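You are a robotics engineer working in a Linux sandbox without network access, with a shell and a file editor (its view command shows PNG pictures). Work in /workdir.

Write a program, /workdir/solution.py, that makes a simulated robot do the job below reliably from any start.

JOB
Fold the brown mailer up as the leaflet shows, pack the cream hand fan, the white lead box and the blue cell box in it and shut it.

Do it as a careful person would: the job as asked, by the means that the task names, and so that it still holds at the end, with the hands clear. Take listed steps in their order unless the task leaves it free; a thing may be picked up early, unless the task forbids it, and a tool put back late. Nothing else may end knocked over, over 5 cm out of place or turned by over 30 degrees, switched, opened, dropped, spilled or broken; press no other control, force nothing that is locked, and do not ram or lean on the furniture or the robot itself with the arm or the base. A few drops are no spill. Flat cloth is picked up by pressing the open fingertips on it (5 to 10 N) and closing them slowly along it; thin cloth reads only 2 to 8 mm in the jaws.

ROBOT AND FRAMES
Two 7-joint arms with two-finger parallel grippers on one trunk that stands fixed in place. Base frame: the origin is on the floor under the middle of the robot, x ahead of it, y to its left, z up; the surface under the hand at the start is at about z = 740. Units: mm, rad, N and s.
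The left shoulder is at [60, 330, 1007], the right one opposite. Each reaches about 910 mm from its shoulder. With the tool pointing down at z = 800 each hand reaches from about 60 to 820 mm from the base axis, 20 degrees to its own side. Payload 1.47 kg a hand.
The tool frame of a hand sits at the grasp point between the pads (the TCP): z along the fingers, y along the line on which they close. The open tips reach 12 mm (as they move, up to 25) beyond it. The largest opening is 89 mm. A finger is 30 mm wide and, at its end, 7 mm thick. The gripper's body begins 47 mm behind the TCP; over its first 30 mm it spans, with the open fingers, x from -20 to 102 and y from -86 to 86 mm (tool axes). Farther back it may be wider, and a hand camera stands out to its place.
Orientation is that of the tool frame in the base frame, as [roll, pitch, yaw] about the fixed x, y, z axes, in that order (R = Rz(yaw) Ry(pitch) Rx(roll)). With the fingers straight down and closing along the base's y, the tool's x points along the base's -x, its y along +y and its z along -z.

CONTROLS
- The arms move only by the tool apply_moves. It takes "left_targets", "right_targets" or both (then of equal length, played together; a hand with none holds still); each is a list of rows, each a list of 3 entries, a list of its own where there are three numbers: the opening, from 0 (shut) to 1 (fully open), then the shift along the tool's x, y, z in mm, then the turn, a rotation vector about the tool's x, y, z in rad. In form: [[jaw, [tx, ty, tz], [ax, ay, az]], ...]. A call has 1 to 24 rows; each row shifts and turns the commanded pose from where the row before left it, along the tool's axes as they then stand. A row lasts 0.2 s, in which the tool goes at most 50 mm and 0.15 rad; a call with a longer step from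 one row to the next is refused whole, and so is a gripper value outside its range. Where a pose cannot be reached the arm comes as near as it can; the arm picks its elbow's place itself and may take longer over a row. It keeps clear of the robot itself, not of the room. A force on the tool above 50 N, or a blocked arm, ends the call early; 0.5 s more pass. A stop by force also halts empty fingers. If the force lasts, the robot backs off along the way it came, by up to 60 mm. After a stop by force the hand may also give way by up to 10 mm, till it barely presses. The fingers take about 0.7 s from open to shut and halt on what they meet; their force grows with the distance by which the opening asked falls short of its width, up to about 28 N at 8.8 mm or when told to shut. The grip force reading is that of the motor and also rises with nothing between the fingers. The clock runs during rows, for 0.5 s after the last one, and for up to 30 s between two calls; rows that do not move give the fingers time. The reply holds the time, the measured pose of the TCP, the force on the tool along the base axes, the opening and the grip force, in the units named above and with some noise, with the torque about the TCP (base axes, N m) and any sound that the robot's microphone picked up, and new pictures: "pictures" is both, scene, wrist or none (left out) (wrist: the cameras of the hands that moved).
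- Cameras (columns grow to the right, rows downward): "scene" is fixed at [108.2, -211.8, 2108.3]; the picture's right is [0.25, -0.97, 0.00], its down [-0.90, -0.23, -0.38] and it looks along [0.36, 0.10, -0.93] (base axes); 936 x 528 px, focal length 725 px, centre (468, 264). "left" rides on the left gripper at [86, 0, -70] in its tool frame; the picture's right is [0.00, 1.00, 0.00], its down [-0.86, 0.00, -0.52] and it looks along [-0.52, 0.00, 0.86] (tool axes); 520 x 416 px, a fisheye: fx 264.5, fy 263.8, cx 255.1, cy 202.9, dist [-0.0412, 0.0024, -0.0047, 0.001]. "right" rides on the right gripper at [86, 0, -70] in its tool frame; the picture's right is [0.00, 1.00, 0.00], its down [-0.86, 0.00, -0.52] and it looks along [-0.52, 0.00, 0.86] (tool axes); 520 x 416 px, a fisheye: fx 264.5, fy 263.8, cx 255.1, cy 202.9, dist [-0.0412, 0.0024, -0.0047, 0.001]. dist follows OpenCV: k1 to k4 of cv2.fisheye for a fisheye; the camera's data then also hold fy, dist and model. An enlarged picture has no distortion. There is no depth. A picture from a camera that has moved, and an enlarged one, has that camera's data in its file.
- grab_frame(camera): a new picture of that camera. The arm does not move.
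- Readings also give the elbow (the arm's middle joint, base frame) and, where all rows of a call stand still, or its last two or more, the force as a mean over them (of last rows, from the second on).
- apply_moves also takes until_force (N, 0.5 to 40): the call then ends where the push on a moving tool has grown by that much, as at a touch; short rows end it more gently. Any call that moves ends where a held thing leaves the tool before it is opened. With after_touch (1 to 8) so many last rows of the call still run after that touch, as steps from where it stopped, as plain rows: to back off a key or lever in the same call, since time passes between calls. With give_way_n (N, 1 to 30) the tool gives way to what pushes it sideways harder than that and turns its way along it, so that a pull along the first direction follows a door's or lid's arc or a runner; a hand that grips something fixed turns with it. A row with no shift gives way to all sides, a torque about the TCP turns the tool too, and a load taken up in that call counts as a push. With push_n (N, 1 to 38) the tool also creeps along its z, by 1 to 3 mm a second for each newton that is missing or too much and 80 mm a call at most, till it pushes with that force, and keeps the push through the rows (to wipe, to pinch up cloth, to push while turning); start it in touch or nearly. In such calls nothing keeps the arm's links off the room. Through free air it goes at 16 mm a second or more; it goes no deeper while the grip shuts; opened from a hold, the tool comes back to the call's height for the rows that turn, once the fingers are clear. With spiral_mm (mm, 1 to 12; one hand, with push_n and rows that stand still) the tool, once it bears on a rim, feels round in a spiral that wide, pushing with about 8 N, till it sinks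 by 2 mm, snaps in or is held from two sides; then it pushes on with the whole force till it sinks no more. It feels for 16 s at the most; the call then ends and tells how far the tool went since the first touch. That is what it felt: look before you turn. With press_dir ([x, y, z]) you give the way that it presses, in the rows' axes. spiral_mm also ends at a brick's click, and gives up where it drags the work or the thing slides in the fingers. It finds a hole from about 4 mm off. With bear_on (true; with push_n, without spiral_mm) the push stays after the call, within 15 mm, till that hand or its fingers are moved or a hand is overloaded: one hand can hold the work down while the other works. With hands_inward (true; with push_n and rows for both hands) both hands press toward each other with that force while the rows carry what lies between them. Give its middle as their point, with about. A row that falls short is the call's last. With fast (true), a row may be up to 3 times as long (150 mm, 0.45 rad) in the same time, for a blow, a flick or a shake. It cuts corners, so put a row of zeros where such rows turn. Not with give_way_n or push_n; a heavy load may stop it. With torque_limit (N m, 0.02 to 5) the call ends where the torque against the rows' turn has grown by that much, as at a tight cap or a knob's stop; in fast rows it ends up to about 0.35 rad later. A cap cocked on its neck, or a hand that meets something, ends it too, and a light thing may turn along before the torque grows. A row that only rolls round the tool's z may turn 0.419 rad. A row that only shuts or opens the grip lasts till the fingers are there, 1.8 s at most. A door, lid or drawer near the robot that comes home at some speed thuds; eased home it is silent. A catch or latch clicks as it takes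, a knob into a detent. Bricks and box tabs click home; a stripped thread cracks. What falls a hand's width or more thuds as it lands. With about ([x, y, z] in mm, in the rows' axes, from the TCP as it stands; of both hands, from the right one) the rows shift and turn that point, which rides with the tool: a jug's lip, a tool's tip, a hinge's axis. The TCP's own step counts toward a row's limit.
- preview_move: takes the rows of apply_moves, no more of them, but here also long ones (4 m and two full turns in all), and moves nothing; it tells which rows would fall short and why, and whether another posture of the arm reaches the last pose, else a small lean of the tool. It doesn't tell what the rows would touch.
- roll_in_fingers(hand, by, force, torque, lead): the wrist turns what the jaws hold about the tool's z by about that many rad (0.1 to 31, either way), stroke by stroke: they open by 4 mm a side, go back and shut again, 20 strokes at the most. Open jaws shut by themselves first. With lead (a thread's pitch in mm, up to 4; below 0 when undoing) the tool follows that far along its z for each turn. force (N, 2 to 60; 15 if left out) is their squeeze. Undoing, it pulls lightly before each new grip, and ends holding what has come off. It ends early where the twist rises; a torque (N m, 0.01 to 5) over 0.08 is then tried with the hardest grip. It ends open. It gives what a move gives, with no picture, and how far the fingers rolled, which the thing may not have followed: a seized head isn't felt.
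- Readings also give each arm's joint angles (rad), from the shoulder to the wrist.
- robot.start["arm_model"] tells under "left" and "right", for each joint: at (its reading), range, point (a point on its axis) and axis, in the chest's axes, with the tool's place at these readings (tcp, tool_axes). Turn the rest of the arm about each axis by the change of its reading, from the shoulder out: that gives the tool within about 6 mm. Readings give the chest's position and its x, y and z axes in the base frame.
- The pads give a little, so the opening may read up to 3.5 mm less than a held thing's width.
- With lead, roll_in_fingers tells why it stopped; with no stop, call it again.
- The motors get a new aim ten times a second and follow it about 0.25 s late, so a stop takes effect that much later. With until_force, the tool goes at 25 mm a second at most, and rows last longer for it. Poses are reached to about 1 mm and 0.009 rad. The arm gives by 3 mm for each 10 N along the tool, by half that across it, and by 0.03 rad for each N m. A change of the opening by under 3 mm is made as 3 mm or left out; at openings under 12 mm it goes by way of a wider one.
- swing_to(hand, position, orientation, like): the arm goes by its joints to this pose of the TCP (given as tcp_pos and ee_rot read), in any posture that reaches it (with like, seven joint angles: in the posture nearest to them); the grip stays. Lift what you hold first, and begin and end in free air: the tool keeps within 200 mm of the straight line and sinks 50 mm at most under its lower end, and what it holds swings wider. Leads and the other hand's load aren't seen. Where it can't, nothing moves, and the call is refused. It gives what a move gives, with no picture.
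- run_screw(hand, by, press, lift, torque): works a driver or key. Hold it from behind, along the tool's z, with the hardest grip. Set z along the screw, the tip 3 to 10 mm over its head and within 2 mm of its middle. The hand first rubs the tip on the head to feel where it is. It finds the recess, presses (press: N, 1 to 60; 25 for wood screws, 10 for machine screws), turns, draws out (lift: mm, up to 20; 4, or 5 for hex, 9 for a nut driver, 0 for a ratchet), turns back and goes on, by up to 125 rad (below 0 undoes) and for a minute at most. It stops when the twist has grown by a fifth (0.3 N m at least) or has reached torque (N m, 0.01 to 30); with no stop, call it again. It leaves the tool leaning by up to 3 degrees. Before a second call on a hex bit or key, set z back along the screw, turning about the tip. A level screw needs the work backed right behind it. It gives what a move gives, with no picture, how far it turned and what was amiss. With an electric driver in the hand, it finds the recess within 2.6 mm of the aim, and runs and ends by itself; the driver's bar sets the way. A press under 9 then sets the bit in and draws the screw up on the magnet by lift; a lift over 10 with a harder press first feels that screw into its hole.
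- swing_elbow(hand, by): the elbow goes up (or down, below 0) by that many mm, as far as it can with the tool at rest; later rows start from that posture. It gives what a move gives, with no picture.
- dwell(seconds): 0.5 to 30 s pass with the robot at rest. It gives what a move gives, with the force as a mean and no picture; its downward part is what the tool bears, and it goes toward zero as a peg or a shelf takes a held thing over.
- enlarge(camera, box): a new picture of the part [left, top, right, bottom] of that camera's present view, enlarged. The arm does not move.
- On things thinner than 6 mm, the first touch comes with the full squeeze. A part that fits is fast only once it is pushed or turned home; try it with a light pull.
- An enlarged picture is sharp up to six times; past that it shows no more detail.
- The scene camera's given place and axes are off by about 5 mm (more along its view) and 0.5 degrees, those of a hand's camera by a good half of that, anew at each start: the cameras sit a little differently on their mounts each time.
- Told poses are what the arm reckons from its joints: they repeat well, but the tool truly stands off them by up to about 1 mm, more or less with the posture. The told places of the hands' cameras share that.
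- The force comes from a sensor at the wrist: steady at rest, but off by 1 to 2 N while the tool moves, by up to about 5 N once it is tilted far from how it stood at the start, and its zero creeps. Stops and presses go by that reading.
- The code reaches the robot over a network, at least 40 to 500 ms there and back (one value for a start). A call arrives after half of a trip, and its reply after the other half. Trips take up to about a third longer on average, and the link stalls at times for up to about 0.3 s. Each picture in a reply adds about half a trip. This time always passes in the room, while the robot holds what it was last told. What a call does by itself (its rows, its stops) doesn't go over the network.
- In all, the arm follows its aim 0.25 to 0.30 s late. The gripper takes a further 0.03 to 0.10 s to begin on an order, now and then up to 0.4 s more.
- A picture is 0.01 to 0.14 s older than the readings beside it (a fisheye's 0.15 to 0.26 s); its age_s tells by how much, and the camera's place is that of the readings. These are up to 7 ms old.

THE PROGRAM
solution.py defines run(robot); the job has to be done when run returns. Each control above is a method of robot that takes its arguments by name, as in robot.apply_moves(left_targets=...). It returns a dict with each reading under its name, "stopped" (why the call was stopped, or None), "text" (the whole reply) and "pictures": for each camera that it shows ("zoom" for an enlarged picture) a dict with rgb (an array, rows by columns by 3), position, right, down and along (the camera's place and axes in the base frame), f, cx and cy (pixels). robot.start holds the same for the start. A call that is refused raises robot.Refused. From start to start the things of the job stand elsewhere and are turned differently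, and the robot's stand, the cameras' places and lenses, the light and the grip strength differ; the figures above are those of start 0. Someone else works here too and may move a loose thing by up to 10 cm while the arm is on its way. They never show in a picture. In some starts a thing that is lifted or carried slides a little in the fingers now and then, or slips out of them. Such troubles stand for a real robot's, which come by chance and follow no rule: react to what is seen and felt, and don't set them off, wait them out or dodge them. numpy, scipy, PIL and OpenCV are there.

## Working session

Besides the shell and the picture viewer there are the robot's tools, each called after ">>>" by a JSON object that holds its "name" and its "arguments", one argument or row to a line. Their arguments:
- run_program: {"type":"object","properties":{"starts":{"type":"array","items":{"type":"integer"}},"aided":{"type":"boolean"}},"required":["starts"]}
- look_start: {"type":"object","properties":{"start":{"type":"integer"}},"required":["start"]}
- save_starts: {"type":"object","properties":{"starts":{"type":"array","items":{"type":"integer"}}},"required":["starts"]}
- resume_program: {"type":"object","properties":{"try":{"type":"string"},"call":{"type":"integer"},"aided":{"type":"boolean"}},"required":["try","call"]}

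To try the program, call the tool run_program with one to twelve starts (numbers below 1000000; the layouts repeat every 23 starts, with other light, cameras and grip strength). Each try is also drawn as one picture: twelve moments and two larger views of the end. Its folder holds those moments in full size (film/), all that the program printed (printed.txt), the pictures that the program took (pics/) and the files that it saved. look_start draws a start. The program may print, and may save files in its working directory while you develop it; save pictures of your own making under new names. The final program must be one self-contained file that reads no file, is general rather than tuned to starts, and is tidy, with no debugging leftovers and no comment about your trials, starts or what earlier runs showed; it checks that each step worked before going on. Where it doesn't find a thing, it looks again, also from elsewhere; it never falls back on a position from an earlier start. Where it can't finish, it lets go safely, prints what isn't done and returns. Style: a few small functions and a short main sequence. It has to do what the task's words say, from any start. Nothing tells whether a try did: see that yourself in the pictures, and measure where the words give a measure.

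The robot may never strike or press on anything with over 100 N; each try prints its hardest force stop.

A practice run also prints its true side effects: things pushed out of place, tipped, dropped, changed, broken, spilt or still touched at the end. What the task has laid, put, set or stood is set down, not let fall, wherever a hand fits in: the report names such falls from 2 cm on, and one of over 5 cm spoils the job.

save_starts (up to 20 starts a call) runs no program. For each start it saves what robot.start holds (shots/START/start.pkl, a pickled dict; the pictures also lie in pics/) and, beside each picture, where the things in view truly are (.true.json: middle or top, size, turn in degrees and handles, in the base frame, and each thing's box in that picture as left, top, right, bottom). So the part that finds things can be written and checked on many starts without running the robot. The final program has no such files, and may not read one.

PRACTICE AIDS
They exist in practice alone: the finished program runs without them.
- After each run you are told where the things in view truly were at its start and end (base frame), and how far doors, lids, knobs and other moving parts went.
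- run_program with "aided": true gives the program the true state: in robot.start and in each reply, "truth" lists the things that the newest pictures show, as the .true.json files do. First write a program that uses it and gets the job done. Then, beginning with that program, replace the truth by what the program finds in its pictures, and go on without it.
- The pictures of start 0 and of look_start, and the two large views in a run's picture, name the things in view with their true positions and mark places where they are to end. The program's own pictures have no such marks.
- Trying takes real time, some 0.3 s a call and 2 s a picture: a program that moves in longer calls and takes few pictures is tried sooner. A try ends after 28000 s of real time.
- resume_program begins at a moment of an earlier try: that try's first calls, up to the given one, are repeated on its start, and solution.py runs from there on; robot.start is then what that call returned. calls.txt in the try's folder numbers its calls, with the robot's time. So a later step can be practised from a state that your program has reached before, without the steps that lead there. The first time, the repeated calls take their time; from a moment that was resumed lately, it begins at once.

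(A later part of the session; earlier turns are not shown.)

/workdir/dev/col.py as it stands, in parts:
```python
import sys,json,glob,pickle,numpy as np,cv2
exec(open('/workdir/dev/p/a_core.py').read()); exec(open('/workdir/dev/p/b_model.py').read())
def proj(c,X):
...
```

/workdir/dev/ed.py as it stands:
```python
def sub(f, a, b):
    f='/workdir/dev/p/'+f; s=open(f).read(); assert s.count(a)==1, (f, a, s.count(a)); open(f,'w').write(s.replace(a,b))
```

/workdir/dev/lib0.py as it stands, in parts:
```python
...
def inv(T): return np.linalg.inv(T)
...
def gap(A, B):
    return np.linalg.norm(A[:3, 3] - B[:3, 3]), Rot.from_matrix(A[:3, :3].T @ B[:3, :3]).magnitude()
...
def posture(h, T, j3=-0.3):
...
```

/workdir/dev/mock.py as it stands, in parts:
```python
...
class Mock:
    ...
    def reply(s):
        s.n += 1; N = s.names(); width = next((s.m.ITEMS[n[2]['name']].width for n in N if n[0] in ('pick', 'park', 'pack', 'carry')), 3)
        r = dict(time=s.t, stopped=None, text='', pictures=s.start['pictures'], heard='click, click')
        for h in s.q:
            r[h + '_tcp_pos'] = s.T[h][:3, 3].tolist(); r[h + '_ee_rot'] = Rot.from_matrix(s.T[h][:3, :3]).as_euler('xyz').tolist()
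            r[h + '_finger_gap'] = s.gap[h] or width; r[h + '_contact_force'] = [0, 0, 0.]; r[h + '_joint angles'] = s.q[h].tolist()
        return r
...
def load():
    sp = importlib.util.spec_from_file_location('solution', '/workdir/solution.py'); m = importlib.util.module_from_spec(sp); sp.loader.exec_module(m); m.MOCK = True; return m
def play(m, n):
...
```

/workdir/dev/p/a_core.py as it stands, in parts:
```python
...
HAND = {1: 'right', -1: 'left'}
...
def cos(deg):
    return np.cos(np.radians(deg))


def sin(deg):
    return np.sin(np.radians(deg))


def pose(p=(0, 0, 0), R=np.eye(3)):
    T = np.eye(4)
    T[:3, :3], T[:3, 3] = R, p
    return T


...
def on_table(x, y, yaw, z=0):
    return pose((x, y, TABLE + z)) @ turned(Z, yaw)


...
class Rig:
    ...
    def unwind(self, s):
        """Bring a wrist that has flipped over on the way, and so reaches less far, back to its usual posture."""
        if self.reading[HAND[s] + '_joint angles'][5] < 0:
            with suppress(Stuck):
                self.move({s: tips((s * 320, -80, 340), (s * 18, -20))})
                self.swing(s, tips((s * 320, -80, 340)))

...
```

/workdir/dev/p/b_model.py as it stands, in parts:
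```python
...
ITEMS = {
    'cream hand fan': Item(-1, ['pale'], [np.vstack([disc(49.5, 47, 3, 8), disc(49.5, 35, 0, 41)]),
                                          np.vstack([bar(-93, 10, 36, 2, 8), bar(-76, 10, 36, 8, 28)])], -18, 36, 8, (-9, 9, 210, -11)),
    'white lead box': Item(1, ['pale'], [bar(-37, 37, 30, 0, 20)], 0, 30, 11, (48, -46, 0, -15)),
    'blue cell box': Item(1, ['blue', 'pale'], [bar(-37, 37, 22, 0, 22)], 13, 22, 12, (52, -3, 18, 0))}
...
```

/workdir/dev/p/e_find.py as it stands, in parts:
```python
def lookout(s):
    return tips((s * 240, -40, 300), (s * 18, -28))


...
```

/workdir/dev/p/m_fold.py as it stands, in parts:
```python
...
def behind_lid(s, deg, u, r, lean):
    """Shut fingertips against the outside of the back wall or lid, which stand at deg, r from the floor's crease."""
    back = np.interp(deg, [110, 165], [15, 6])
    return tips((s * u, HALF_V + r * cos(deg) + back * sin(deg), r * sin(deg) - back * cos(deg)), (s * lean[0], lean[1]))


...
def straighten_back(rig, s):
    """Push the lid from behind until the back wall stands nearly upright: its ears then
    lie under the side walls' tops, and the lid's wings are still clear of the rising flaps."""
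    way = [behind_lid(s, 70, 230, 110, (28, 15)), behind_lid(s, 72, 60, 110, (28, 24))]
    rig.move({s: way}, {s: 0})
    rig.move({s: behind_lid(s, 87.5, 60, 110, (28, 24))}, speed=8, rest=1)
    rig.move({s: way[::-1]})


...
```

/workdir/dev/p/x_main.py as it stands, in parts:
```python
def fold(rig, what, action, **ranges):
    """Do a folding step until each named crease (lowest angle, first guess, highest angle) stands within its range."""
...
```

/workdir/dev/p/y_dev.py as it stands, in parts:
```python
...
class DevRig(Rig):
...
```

>>> {"name": "resume_program", "arguments": {
  "try": "063_start42",
  "call": 137,
  "aided": true
}}

```text
start 42: the program ran to its end; ended at 649 s after 134 calls; force stops 0; side effects: none; picture: runs/070_start42/film.png
truly, at the start (base frame, mm): brown mailer middle [505.0, -117.0, 741.0], turned -77.0 degrees; cream hand fan middle [553.0, 300.0, 761.0], turned -57.0 degrees; brown mailer inside top [509.0, -116.0, 743.0], turned -77.0 degrees; white lead box middle [466.0, -455.0, 750.0], turned 144.0 degrees; blue cell box middle [761.0, -303.0, 751.0], turned -65.0 degrees; brown mailer left inner wall middle [454.0, 104.0, 741.0], turned to 0.0 degrees (shut 90.0, open 0.0); brown mailer left wall top middle [462.0, 68.0, 741.0], turned to 0.0 degrees (shut 90.0, open 0.0); brown mailer left outer wall middle [471.0, 31.0, 741.0], turned to 0.0 degrees (shut 90.0, open 0.0); brown mailer left front ear middle [365.0, 4.0, 741.0], turned to -0.0 degrees (shut 90.0, open 0.0); brown mailer left back ear middle [578.0, 53.0, 741.0], turned to 0.0 degrees (shut 90.0, open 0.0); brown mailer right front ear middle [432.0, -288.0, 741.0], turned to -0.0 degrees (shut 90.0, open 0.0); brown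 mailer front wall middle [397.0, -142.0, 741.0], turned to 0.0 degrees (shut 90.0, open 0.0); brown mailer right outer wall middle [539.0, -266.0, 741.0], turned to 0.0 degrees (shut 90.0, open 0.0); brown mailer right wall top middle [548.0, -302.0, 741.0], turned to 0.0 degrees (shut 90.0, open 0.0); brown mailer left lid wing middle [691.0, 62.0, 741.0], turned to 0.0 degrees (shut 90.0, open 0.0); brown mailer right inner wall middle [556.0, -338.0, 741.0], turned to 0.0 degrees (shut 90.0, open 0.0)
truly, at the end (base frame, mm): brown mailer middle [453.0, 10.0, 741.0], turned -88.0 degrees; cream hand fan middle [462.0, 21.0, 764.0], turned 31.0 degrees; brown mailer inside top [457.0, 10.0, 743.0], turned -88.0 degrees; brown mailer left wall top middle [449.0, 125.0, 810.0], turned to 86.7 degrees (shut 90.0, open 0.0); brown mailer right wall top middle [456.0, -105.0, 810.0], turned to 86.0 degrees (shut 90.0, open 0.0); brown mailer right lid wing middle [455.0, -95.0, 782.0], turned to 93.9 degrees (shut 90.0, open 0.0); brown mailer left outer wall middle [449.0, 128.0, 776.0], turned to 89.6 degrees (shut 90.0, open 0.0); brown mailer right outer wall middle [457.0, -108.0, 776.0], turned to 89.6 degrees (shut 90.0, open 0.0); brown mailer left lid wing middle [448.0, 113.0, 782.0], turned to 98.4 degrees (shut 90.0, open 0.0); brown mailer left inner wall middle [449.0, 121.0, 776.0], turned to 92.7 degrees (shut 90.0, open 0.0); brown mailer right inner wall middle [456.0, -101.0, 776.0], turned to 93.3 degrees (shut 90.0, open 0.0); brown mailer lid middle [453.0, 10.0, 808.0], turned to 90.5 degrees (shut 90.0, open 0.0); brown mailer tuck flap middle [379.0, 7.0, 775.0], turned to 89.1 degrees (shut 90.0, open 0.0); brown mailer front wall middle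 [376.0, 7.0, 775.0], turned to 89.2 degrees (shut 90.0, open 0.0); brown mailer back wall middle [529.0, 13.0, 776.0], turned to 90.8 degrees (shut 90.0, open 0.0)
truly, parts that move: brown mailer left inner wall turns from 90 (shut) to 0 (open) degrees: 0 at the start, 0 to 106.7 on the way, 92.7 at the end; brown mailer left wall top turns from 90 (shut) to 0 (open) degrees: 0 at the start, 0 to 99 on the way, 86.7 at the end; brown mailer left outer wall turns from 90 (shut) to 0 (open) degrees: 0 at the start, -0.1 to 90.2 on the way, 89.6 at the end; brown mailer left front ear turns from 90 (shut) to 0 (open) degrees: -0 at the start, -16.3 to 157.7 on the way, 89.6 at the end; brown mailer left back ear turns from 90 (shut) to 0 (open) degrees: 0 at the start, -74 to 157.5 on the way, 89.7 at the end; brown mailer right front ear turns from 90 (shut) to 0 (open) degrees: -0 at the start, -16.3 to 158.6 on the way, 89.6 at the end; brown mailer front wall turns from 90 (shut) to 0 (open) degrees: 0 at the start, 0 to 142.7 on the way, 89.2 at the end; brown mailer right outer wall turns from 90 (shut) to 0 (open) degrees: 0 at the start, -0.1 to 90.1 on the way, 89.6 at the end
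['== lead the tuck flap in'] 445s real
```

```bash
cd /workdir/dev; sed -n '/^137/,$p' ../runs/070_start42/log.txt | grep -E "snap|straighten|==|lid top|set down" | cut -c1-200 | head -40; python3 - <<'E'
import pickle,glob,json
for f in glob.glob('/workdir/shots/18/pics/*.true.json'):
    for v in json.load(open(f)).values():
        if isinstance(v,list):
            for x in v:
                if 'mailer ' not in x['name']: print(f[-22:], x['name'], x['centre'], x.get('yaw'), x.get('size'))
E
ls ../shots
```

```text
138 t337 straighten_back:833 r[ 60 125 100] F[0 0 0] g0
139 t339 straighten_back:834 r[ 60  96 110] F[0 0 0] g0
140 t341 straighten_back:835 r[229 128  99] F[0 0 0] g0
   snap d=[-0.5  1.5  0.7] t0 bw=88 fw=90 lbe=83 lfe=82 rbe=86 rfe=87 riw=5 rlw=9 row=40 rwt=6
   snap d=[-0.5  1.5 -0.3] t0 bw=88 fw=90 lbe=83 lfe=82 rbe=89 rfe=90 riw=4 rlw=9 row=87 rwt=5
   snap d=[-0.5  1.5 -0.3] t0 bw=88 fw=90 lbe=83 lfe=82 rbe=90 rfe=90 riw=61 rlw=9 row=90 rwt=99
== fold the left side
   snap d=[ 1.1 -0.8 -0. ] t0 fw=90 lbe=84 lfe=87 liw=6 low=38 lwt=7 rbe=90 riw=93 row=90 rwt=86
   snap d=[ 1.1 -0.8 -0. ] t0 fw=90 lbe=89 lfe=90 liw=4 low=86 lwt=5 rbe=90 riw=93 row=90 rwt=86
   snap d=[ 1.1 -0.8 -0. ] t0 bw=88 fw=90 lbe=90 lfe=90 liw=61 low=90 lwt=99 rbe=90 riw=93 row=90 rwt=86
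== cream hand fan
set down 5.35
== white lead box
set down 3.46
== blue cell box
set down 0.14
== bend the wings in
== bend the tuck flap in
== lead the tuck flap in
lid top 0.625
cs/000_scene.true.json brown mailer [424.0, 477.0, 741.0] -25.0 [236.0, 153.0, 3.0]
cs/000_scene.true.json cream hand fan [313.0, 741.0, 761.0] -75.0 [92.0, 189.0, 42.0]
cs/000_scene.true.json white lead box [576.0, 190.0, 750.0] 52.0 [74.0, 30.0, 20.0]
cs/000_scene.true.json blue cell box [709.0, 331.0, 751.0] 60.0 [74.0, 22.0, 22.0]
cs/000_right.true.json brown mailer [424.0, 477.0, 741.0] -25.0 [236.0, 153.0, 3.0]
cs/000_right.true.json cream hand fan [313.0, 741.0, 761.0] -75.0 [92.0, 189.0, 42.0]
cs/000_right.true.json white lead box [576.0, 190.0, 750.0] 52.0 [74.0, 30.0, 20.0]
cs/000_right.true.json blue cell box [709.0, 331.0, 751.0] 60.0 [74.0, 22.0, 22.0]
ics/000_left.true.json brown mailer [424.0, 477.0, 741.0] -25.0 [236.0, 153.0, 3.0]
ics/000_left.true.json cream hand fan [313.0, 741.0, 761.0] -75.0 [92.0, 189.0, 42.0]
ics/000_left.true.json white lead box [576.0, 190.0, 750.0] 52.0 [74.0, 30.0, 20.0]
ics/000_left.true.json blue cell box [709.0, 331.0, 751.0] 60.0 [74.0, 22.0, 22.0]
0
1
10
11
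12
13
14
15
16
17
18
19
2
20
21
22
3
4
5
6
7
8
9
```

View /workdir/shots/18/pics/000_scene.png

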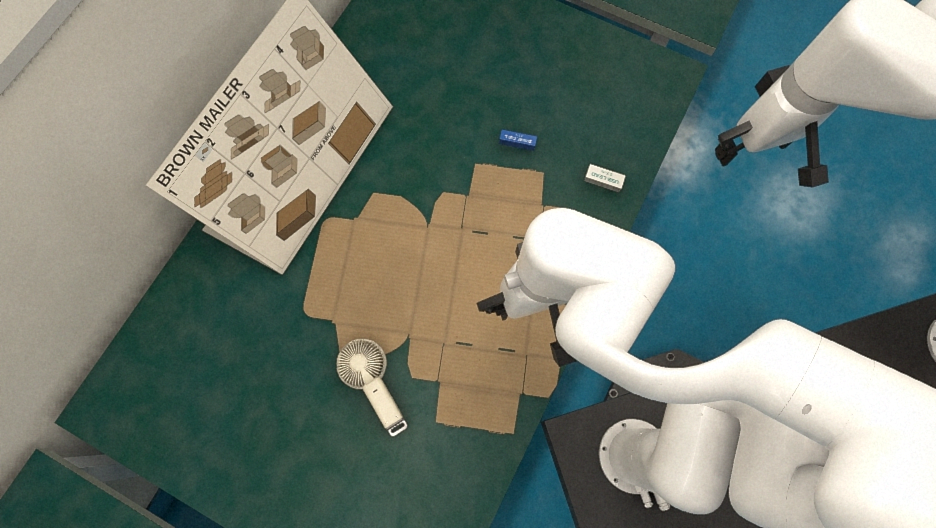

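```bash
cd /workdir/dev; python3 - <<'E'
from ed import sub
sub('m_fold.py','behind_lid(s, 87.5, 60, 110, (28, 24))','behind_lid(s, 86, 60, 110, (28, 24))')
E
./rp; grep -n -A22 -E "^def (fk|ik)" lib0.py | head -70; grep -n "^LO\|^HI" lib0.py; python3 - <<'E'
import pickle,numpy as np
np.set_printoptions(precision=1,suppress=True)
s=pickle.load(open('/workdir/shots/18/start.pkl','rb'))
m=s['arm_model']['right']
print(type(m), list(m)[:5] if isinstance(m,dict) else '')
for j in m['joints'] if 'joints' in m else m: print(j)
print(m['tcp'], m['tool_axes'])
print(s['left_tcp_pos'], s['right_tcp_pos'], s['left_ee_rot'], s['right_ee_rot'])
E
time python3 mock.py 0
```

```text
REPLAY = None
102:def fk(h, q):
103-    sg = -1 if h == 'left' else 1
104-    R = np.eye(3); p = np.array([60, -330*sg, 1007.]); P = []; A = []
105-    for i in range(7):
106-        a = np.array([0,1,0.]) if i % 2 else np.array([0,0,sg*1.])
107-        c = R @ PTS[i] + p; P.append(c); A.append(R @ a)
108-        R = R @ rodr(a, q[i]); p = c - R @ PTS[i]
109-    return pose(R @ [-101,0,882.3] + p, R @ np.diag([-1,-1,1.])), np.array(P), np.array(A)
110:def ik(h, T, q, pref=None, it=60):
111-    q = np.array(q, float)
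112-    for _ in range(it):
113-        M, P, A = fk(h, q)
114-        e = np.r_[(T[:3,3]-M[:3,3])/300, Rot.from_matrix(T[:3,:3] @ M[:3,:3].T).as_rotvec()]
115-        J = np.vstack([np.cross(A, M[:3,3]-P).T/300, A.T])
116-        Ji = J.T @ np.linalg.inv(J @ J.T + 1e-3*np.eye(6))
117-        dq = Ji @ e
118-        if pref is not None:
119-            w = np.array([0,0.3,1,0,0.5,0,0]); dq += (np.eye(7) - Ji @ J) @ (0.3*w*(pref-q))
120-        q += dq * min(1, 0.4/max(1e-9, np.abs(dq).max()))
121-        if np.abs(dq).max() < 2e-4: break
122-    return q, np.linalg.norm(e)
123-def posture(h, T, j3=-0.3):
124-    sg = -1 if h == 'left' else 1
125-    d = T[:3,3] - [60, -330*sg, 0]
126-    q = np.array([sg*np.arctan2(d[1], d[0]), 0.2, 0, 2.1, 0, 0.8, 0])
127-    best = None
128-    for j7 in (0, -2, 2):
129-        q[6] = j7
130-        r, e = ik(h, T, q, np.array([0,0.2,j3,0,0,0,0]), 150)
131-        r[[0,2,4,6]] = (r[[0,2,4,6]] + np.pi) % (2*np.pi) - np.pi
132-        m = min((r-LO).min(), (HI-r).min())
98:LO = np.array([-3.054,-2.024,-3.054,-0.052,-3.054,-1.658,-3.054]); HI = np.array([3.054,2.059,3.054,3.159,3.054,3.106,3.054])
<class 'dict'> ['at', 'range', 'point', 'axis', 'slides']
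at
range
point
axis
slides
tcp
tool_axes
[458.1, 65.0, 24.4] [[-1.0, -0.0008, 0.0001], [-0.0008, 1.0, 0.0002], [-0.0001, 0.0002, -1.0]]
[338.8, 452.9, 989.1] [458.2, 65.0, 1031.4] [3.141, -0.002, -3.14] [-3.141, 0.0, -3.14]
0 350 445s 243 calls 0 parked {'view_from:395 r straight': 2, 'view_from:398 r straight': 1, 'carry:591 l J7': 6, 'carry:592 l J7': 6, 'carry:596 l J7': 1, 'pack:654 l J7': 5, 'pack:657 l J7': 2} 
real	0m12.345s
user	0m12.297s
sys	0m0.099s
```

```bash
cd /workdir/dev; cat > study.py <<'E'
import mock, numpy as np, pickle
m = mock.load(); poses = {}
def apply(s, left_targets=None, right_targets=None, **kw):
    rows = {h: r for h, r in (('left', left_targets), ('right', right_targets)) if r}; N = s.names()
    for i in range(len(next(iter(rows.values())))):
        for h, r in rows.items():
            j, d, w = r[i]; s.T[h] = s.T[h] @ mock.pose(d, mock.Rot.from_rotvec(w).as_matrix()); s.gap[h] = j * 88.8
    names = [n[0] for n in N]
    if 'view_from' not in names and 'pick' not in names:
        for h in rows: poses.setdefault((STAGE[0], f'{N[0][0]}:{N[0][1]}', h), []).append(np.linalg.inv(m.DevRig.me.box) @ s.T[h])
    return s.reply()
STAGE = ['']
mock.Mock.apply_moves = apply
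orig = m.DevRig.attempt
def attempt(rig, paths, *a, **k):
    import sys
    N = rig.robot.robot.names(); names = [n[0] for n in N][1:]
    if 'view_from' not in names and 'pick' not in names:
        for s, p in paths.items():
            poses.setdefault((STAGE[0], f'{N[0][0]}:{N[0][1]}', m.HAND[s]), []).extend(p if isinstance(p, list) else [p])
    return orig(rig, paths, *a, **k)
m.DevRig.attempt = attempt
def job(rig):
    rig.edge = m.on_table(0, 0, -90) @ m.pose(300 * m.V); rig.box = m.on_table(450, 0, -90); rig.fold.update(back=80, lid=0)
    def do(name, f, *a):
        STAGE[0] = name
        for s in m.HAND: rig.aim[s] = rig.box @ m.lookout(s); rig.robot.robot.T[m.HAND[s]] = rig.aim[s]
        f(rig, *a)
    m.drag_to_edge = lambda rig: None
    for s in (1, -1):
        m.lifting_side = lambda rig: s
        do(f'front{s}', m.fold_front_wall); do(f'back{s}', m.fold_back_wall, s); do(f'ears{s}', m.fold_ears, s); do(f'side{s}', m.fold_side, s); do(f'side{s}', m.seat_tabs, s)
        do(f'tuck{s}', m.fold_tuck, s); do(f'lead{s}', m.lead_flap_in, s); do(f'press{s}', m.press_lid, s)
    do('wings', m.fold_wings)
    for k in m.ITEMS: rig.items[k] = m.on_table(450, -350 * m.ITEMS[k].hand, 0); do(k[:4], m.pack, k)
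m.job = job
r, out = mock.play(m, 0); print(out)
pickle.dump(poses, open('poses.pkl', 'wb'))
print(sorted({k[0] for k in poses}))
E
python3 study.py; cat > study2.py <<'E'
import pickle, numpy as np, sys
poses = pickle.load(open('/workdir/dev/poses.pkl', 'rb'))
S = {'left': np.array([60, 330, 267.]), 'right': np.array([60, -330, 267.])}
def dist(h, Ts, x, y, yaw):
    c, s = np.cos(np.radians(yaw)), np.sin(np.radians(yaw)); R = np.array([[c, -s, 0], [s, c, 0], [0, 0, 1]])
    sh = R.T @ (S[h] - [x, y, 0]); z = Ts[:, :3, 2]; d = Ts[:, :3, 3] - 247 * z - sh
    ax = (d * z).sum(1); rad = np.sqrt(np.maximum((d * d).sum(1) - ax ** 2, 0))
    return np.hypot(ax, rad - 76)
P = {k: np.array(v) for k, v in poses.items()}
stages = sorted({k[0] for k in P})
def report(x, y, yaw, only=None):
    out = []
    for st in only or stages:
        r = ''
        for h in S:
            v = [(dist(h, T, x, y, yaw), k[1]) for k, T in P.items() if k[0] == st and k[2] == h]
            if v: hi = max((d.max(), n) for d, n in v); lo = min(d.min() for d, n in v); r += f' {h[0]} {lo:.0f}-{hi[0]:.0f}' + (f'({hi[1]})' if hi[0] > 630 else '')
        out.append(st + r)
    return out
if __name__ == '__main__':
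    print(*report(*map(float, sys.argv[1:4])), sep='\n')
E
python3 study2.py 450 0 -90; echo; python3 study2.py 580 190 -80
```

```text
[] 1s real

['back-1', 'back1', 'blue', 'crea', 'ears-1', 'ears1', 'front-1', 'front1', 'lead-1', 'lead1', 'press-1', 'press1', 'side-1', 'side1', 'tuck-1', 'tuck1', 'whit', 'wings']
back-1 l 278-563 r 250-327
back1 l 250-327 r 278-563
blue r 278-410
crea l 278-446
ears-1 l 210-497 r 349-407
ears1 l 349-407 r 210-497
front-1 l 232-326 r 408-415
front1 l 408-415 r 232-326
lead-1 l 358-566 r 531-548
lead1 l 531-548 r 358-566
press-1 l 405-424
press1 r 405-424
side-1 l 307-563 r 263-301
side1 l 263-301 r 307-563
tuck-1 l 391-558 r 391-411
tuck1 l 391-411 r 391-558
whit r 278-460
wings l 300-444 r 300-444

back-1 l 354-635(raise_lid:778) r 478-552
back1 l 335-429 r 448-793(fold_back_wall:802)
blue r 448-634(carry:589)
crea l 354-462
ears-1 l 282-603 r 570-636(fold_ears:819)
ears1 l 407-452 r 441-721(fold_ears:820)
front-1 l 253-370 r 640-644(fold_front_wall:731)
front1 l 472-479 r 451-554
lead-1 l 366-598 r 748-771(lead_flap_in:935)
lead1 l 618-660(lead_flap_in:940) r 572-772(lead_flap_in:934)
press-1 l 425-443
press1 r 619-637(press_lid:950)
side-1 l 412-647(straighten_back:835) r 494-525
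side1 l 333-358 r 517-791(straighten_back:835)
tuck-1 l 488-630(fold_tuck:913) r 603-611
tuck1 l 497-538 r 603-774(fold_tuck:913)
whit r 448-685(pack:654)
wings l 377-534 r 502-651(fold_wings:885)
```

```bash
cd /workdir/dev; cat > study3.py <<'E'
from study2 import *
G = {}
for k, T in P.items(): G.setdefault((k[0], k[2]), []).append(T[::max(1, len(T) // 6)]); G[(k[0], k[2])].append(T[-1:])
G = {k: np.vstack(v) for k, v in G.items()}
def hi(st, x, y, yaw): return max(dist(h, G[st, h], x, y, yaw).max() for h in S if (st, h) in G)
n, a = np.array([1, 1]) / 2 ** .5, np.array([1, -1]) / 2 ** .5
res = {}
for depth in (60, 95, 125):
    for along in range(100, 421, 20):
        for yaw in range(-135, -34, 5):
            x, y = n * (450 + depth) + a * along
            res[depth, along, yaw] = {st: hi(st, x, y, yaw) for st in stages}
for depth in (60, 95, 125):
    print('depth', depth)
    for st in stages:
        b = min((v[st], k) for k, v in res.items() if k[0] == depth); print(' ', st, f'{b[0]:.0f}', b[1][1:], end=';')
    def tot(v): return max(v['ears1'], v['ears-1'], v['side1'], v['side-1'], v['wings'], min(v['tuck1'], v['tuck-1']), min(v['lead1'], v['lead-1']))
    b = min((tot(v), k) for k, v in res.items() if k[0] == depth); print('\n all', b, {s: int(x) for s, x in res[b[1]].items()})
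E
python3 study3.py
```

```text
depth 60
  back-1 527 (180, -70);  back1 588 (100, -130);  blue 570 (280, -135);  crea 307 (100, -65);  ears-1 590 (180, -90);  ears1 482 (200, -115);  front-1 501 (220, -135);  front1 509 (260, -100);  lead-1 466 (100, -135);  lead1 718 (120, -110);  press-1 290 (100, -75);  press1 595 (280, -55);  side-1 504 (120, -70);  side1 649 (280, -105);  tuck-1 547 (100, -80);  tuck1 631 (100, -105);  whit 584 (240, -135);  wings 586 (300, -90);
 all (np.float64(656.7008599225733), (60, 180, -100)) {'back-1': 695, 'back1': 678, 'blue': 584, 'crea': 473, 'ears-1': 626, 'ears1': 546, 'front-1': 552, 'front1': 515, 'lead-1': 614, 'lead1': 723, 'press-1': 353, 'press1': 627, 'side-1': 649, 'side1': 656, 'tuck-1': 642, 'tuck1': 655, 'whit': 622, 'wings': 600}
depth 95
  back-1 561 (200, -70);  back1 623 (100, -130);  blue 605 (280, -135);  crea 325 (100, -65);  ears-1 624 (140, -95);  ears1 515 (220, -115);  front-1 536 (220, -135);  front1 544 (280, -105);  lead-1 499 (120, -135);  lead1 750 (120, -110);  press-1 309 (100, -75);  press1 629 (280, -55);  side-1 538 (120, -70);  side1 684 (280, -105);  tuck-1 577 (100, -80);  tuck1 663 (100, -105);  whit 619 (240, -135);  wings 620 (300, -90);
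 all (np.float64(689.3221020984178), (95, 200, -100)) {'back-1': 734, 'back1': 715, 'blue': 617, 'crea': 511, 'ears-1': 666, 'ears1': 586, 'front-1': 588, 'front1': 547, 'lead-1': 653, 'lead1': 755, 'press-1': 387, 'press1': 657, 'side-1': 689, 'side1': 688, 'tuck-1': 679, 'tuck1': 691, 'whit': 657, 'wings': 630}
depth 125
  back-1 591 (200, -70);  back1 653 (120, -130);  blue 634 (280, -135);  crea 347 (100, -60);  ears-1 654 (140, -95);  ears1 543 (220, -115);  front-1 566 (220, -135);  front1 574 (280, -105);  lead-1 528 (120, -135);  lead1 778 (120, -110);  press-1 329 (100, -70);  press1 658 (280, -55);  side-1 568 (120, -70);  side1 713 (300, -105);  tuck-1 604 (100, -80);  tuck1 692 (100, -105);  whit 649 (240, -135);  wings 648 (260, -85);
 all (np.float64(717.9441561775336), (125, 200, -100)) {'back-1': 763, 'back1': 744, 'blue': 647, 'crea': 539, 'ears-1': 693, 'ears1': 614, 'front-1': 618, 'front1': 577, 'lead-1': 681, 'lead1': 783, 'press-1': 405, 'press1': 686, 'side-1': 716, 'side1': 717, 'tuck-1': 703, 'tuck1': 719, 'whit': 686, 'wings': 659}
```

```bash
cd /workdir/dev; cat jn.py; python3 - <<'E'
import pickle,zlib,glob,numpy as np
LO = np.array([-3.054,-2.024,-3.054,-0.052,-3.054,-1.658,-3.054]); HI = np.array([3.054,2.059,3.054,3.159,3.054,3.106,3.054])
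for d in sorted(glob.glob('/workdir/runs/06[13]_*'))+glob.glob('/workdir/runs/070*'):
    t=pickle.load(open(d+'/tape.pkl','rb')); L={l.split()[0]:l.split()[2] for l in open(d+'/log.txt') if l[0].isdigit()}
    out=[]
    for i,(n,b) in enumerate(t):
        r=pickle.loads(zlib.decompress(b))
        for h in ('left','right'):
            q=np.array(r[h+'_joint angles']); m=np.minimum(q-LO,HI-q)
            if m.min()<0.15: out.append(f"{L.get(str(i),'?').split(':')[0]} {h[0]}J{m.argmin()+1} {m.min():.2f}")
    print(d[-11:], sorted(set(out))[:8])
E
```

```text
import pickle,zlib,sys,glob,re,numpy as np
np.set_printoptions(precision=1,suppress=True,linewidth=200,floatmode='fixed',sign=' ')
d=glob.glob(f'/workdir/runs/{sys.argv[1]}')[0]; L=pickle.load(open(d+'/tape.pkl','rb')); pat=sys.argv[2]; last=None
for l in open(d+'/log.txt'):
    m=re.match(r'(\d+) t\d+ (\S+)',l)
    if m and re.search(pat,m[2]):
        r=pickle.loads(zlib.decompress(L[int(m[1])][1]))
        if 'left_elbow' in r: print(m[1],m[2][:22].ljust(22),*(f"{np.array(r[h+'_joint angles'])} {np.int32(r[h+'_elbow'])}" for h in ('left','right')))
061_start28 ['carry lJ7 -0.01', 'carry lJ7 -0.02', 'pack lJ7 0.03', 'shut_lid rJ7 0.14']
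061_start34 ['carry lJ7 -0.01', 'pack lJ7 0.04']
061_start35 []
061_start37 ['? lJ3 0.06', '? lJ3 0.09', '? lJ3 0.14', '? lJ3 0.15', '? rJ1 -0.00', '? rJ1 0.00', 'pinch_front_wall lJ3 0.15', 'seat_tabs lJ3 0.15']
061_start39 ['carry lJ7 -0.00', 'carry lJ7 -0.01', 'carry lJ7 -0.02', 'fold_back_wall rJ1 0.08', 'fold_back_wall rJ1 0.12', 'fold_back_wall rJ1 0.15', 'pack lJ7 0.04']
061_start40 ['? lJ1 0.09', '? lJ3 -0.00', '? lJ3 0.10', '? lJ3 0.11', '? lJ3 0.12', '? lJ3 0.14', '? lJ3 0.15', '? rJ1 -0.00']
063_start34 ['carry lJ7 -0.00', 'carry lJ7 -0.01', 'carry lJ7 -0.02', 'pack lJ7 0.01']
063_start35 ['? lJ3 0.00', '? lJ3 0.01', '? lJ3 0.15', 'fold_back_wall rJ1 0.08', 'fold_back_wall rJ1 0.12', 'fold_back_wall rJ1 0.15', 'view_from lJ3 0.00', 'view_from lJ3 0.01']
063_start42 []
063_start43 ['? rJ1 0.03', 'carry lJ7 -0.00', 'carry lJ7 -0.01', 'carry lJ7 -0.02', 'pack lJ7 0.03', 'view_from rJ1 0.03']
063_start44 ['carry lJ7 -0.01', 'carry lJ7 -0.02', 'pack lJ7 0.00']
063_start45 ['carry lJ7 -0.01', 'carry lJ7 0.00', 'pack lJ7 0.01']
070_start42 ['? rJ1 0.04', '? rJ1 0.09', '? rJ1 0.10', '? rJ1 0.11', 'carry lJ7 -0.01', 'carry lJ7 -0.02', 'pack lJ7 0.01', 'view_from rJ1 0.04']
```

```bash
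cd /workdir/dev; python3 jn.py '061_start40' 'view_from:39[89]|view_from:40|fold_side:8[45]9|fold_wings|carry' | awk 'NR%2==1' | cut -c1-170 | head -24; python3 jn.py '070_start42' 'view_from:39[89]|view_from:40' | awk 'NR%2==1' | cut -c1-170 | head -20
```

```text
19 carry:584              [-2.7  0.5  2.7  2.4  0.2  0.8 -0.2] [ -30  391 1284] [-0.4 -0.1  0.4  2.7  0.1  0.6  0.7] [  85 -318 1303]
21 carry:587              [-2.7  0.5  2.7  2.4  0.2  0.8 -0.2] [ -30  391 1284] [-0.5  0.0  0.4  2.7 -0.0  0.4  0.8] [ 115 -333 1300]
28 carry:584              [-2.7  0.5  2.7  2.4  0.2  0.8 -0.2] [ -30  391 1284] [-0.4  0.6  0.4  1.8 -0.3  0.8  0.7] [ 252 -385 1228]
30 carry:587              [-2.7  0.5  2.7  2.4  0.2  0.8 -0.2] [ -30  391 1284] [-0.4  0.6  0.4  1.8 -0.3  0.8  0.7] [ 264 -386 1216]
146 fold_side:849          [-1.8 -0.1  2.4  2.6  1.1  0.4  1.3] [  105   274  1295] [ 0.3 -0.0 -0.0  2.4  0.6  0.7  1.3] [ 104 -316 1300]
188 carry:584              [-1.8 -0.3  2.5  2.0  0.1  0.8  2.8] [  120   201  1267] [ 0.1 -0.8  0.0  2.6  0.4  0.9 -0.0] [-117 -338 1246]
190 carry:586              [-1.8 -0.5  2.5  2.1  0.3  0.6  2.7] [  127   158  1240] [ 0.1 -0.8  0.0  2.6  0.4  0.9 -0.0] [-117 -338 1246]
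192 carry:591              [-1.8 -0.5  2.5  2.1  0.3  0.6  2.7] [  130   155  1236] [ 0.1 -0.8  0.0  2.6  0.4  0.9 -0.0] [-117 -338 1246]
200 carry:586              [-1.8  1.4  2.4  2.6 -1.0  1.3  1.1] [   36   611  1100] [ 0.0  0.4  0.6  2.1 -0.1  0.9  2.2] [ 223 -293 1253]
202 carry:591              [-1.8  1.4  2.4  2.6 -1.0  1.3  1.1] [   36   611  1100] [ 0.1  0.5  0.6  2.1 -0.1  0.9  2.2] [ 227 -293 1250]
210 carry:586              [-1.8  1.4  2.4  2.6 -1.0  1.3  1.1] [   36   611  1100] [ 0.4  0.3  0.2  2.2 -0.1  0.6  1.9] [ 181 -264 1271]
212 carry:591              [-1.8  1.4  2.4  2.6 -1.0  1.3  1.1] [   36   611  1100] [ 0.4  0.3  0.2  2.2 -0.1  0.6  1.9] [ 188 -261 1266]
220 fold_wings:873         [-1.2  0.5  1.5  2.1 -0.1  0.9 -1.2] [  163   433  1266] [ 2.1 -0.3 -1.8  2.1  0.1  0.9 -1.4] [ 159 -390 1281]
222 fold_wings:876         [-1.2  0.5  1.5  2.1 -0.1  0.9 -1.2] [  163   433  1266] [ 2.2  0.8 -1.8  2.4  1.0  0.8 -0.4] [ -18 -139 1222]
224 fold_wings:876         [-2.0  0.2  2.4  2.4 -0.5  0.5  0.7] [   82   363  1302] [ 2.2  0.6 -1.9  2.4  1.0  0.7 -0.8] [   8 -181 1259]
226 fold_wings:877         [-1.8  0.3  2.2  2.5 -0.4  0.5  0.2] [   86   395  1296] [ 2.2  0.6 -1.9  2.4  1.0  0.7 -0.8] [   8 -181 1259]
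6 view_from:398          [-1.0 -0.2  1.3  1.8  0.3  1.3  2.1] [   74   260  1296] [-0.7  0.2  0.8  1.6 -0.0  1.4  1.4] [ 163 -363 1283]
14 view_from:398          [ 0.2 -0.7  0.3  2.6  0.1  0.7  0.8] [ -86  349 1264] [-0.8 -0.3  0.5  2.2  0.7  1.1 -0.8] [  48 -280 1300]
48 view_from:398          [ 0.5 -0.7  0.1  2.6 -0.1  0.7  1.0] [ -65  387 1271] [-0.5 -0.3  0.2  2.2  0.6  1.1 -0.8] [  30 -299 1301]
96 view_from:398          [-0.2 -0.9  0.2  2.6  0.6  1.0 -0.2] [-128  276 1230] [ 0.0 -0.9  0.1  2.6  0.4  0.9 -0.0] [-129 -325 1237]
134 view_from:398          [-0.1 -0.9  0.2  2.7  0.5  0.9 -0.1] [-135  299 1230] [ 0.1 -0.8  0.0  2.6  0.4  0.8 -0.0] [-110 -343 1251]
180 view_from:398          [ 0.3 -0.9 -0.2  2.7  0.1  0.8  0.2] [-120  397 1234] [ 0.4 -0.8 -0.2  2.6  0.1  0.8  0.2] [-103 -403 1245]
230 view_from:398          [ 0.3 -0.9 -0.2  2.7  0.1  0.8  0.3] [-125  402 1229] [ 3.0  0.8 -2.9  2.6  0.6  0.9 -0.2] [-113 -296 1247]
257 view_from:398          [ 0.1 -0.9 -0.0  2.7  0.3  0.8  0.1] [-130  355 1235] [ 2.8  0.8 -2.8  2.6  0.7  1.0 -0.3] [-111 -255 1238]
```

```bash
cd /workdir/dev; python3 - <<'E'
from ed import sub
sub('a_core.py','''        """Bring a wrist that has flipped over on the way, and so reaches less far, back to its usual posture."""
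        if self.reading[HAND[s] + '_joint angles'][5] < 0:
''','''        """Bring an arm whose wrist has flipped or whose shoulder has wound up, and so reaches less far, back to its usual posture."""
        joints = self.reading[HAND[s] + '_joint angles']
        if joints[5] < 0 or abs(joints[2]) > 2.2:
''')
E
./rp
```

```text
REPLAY = None
```

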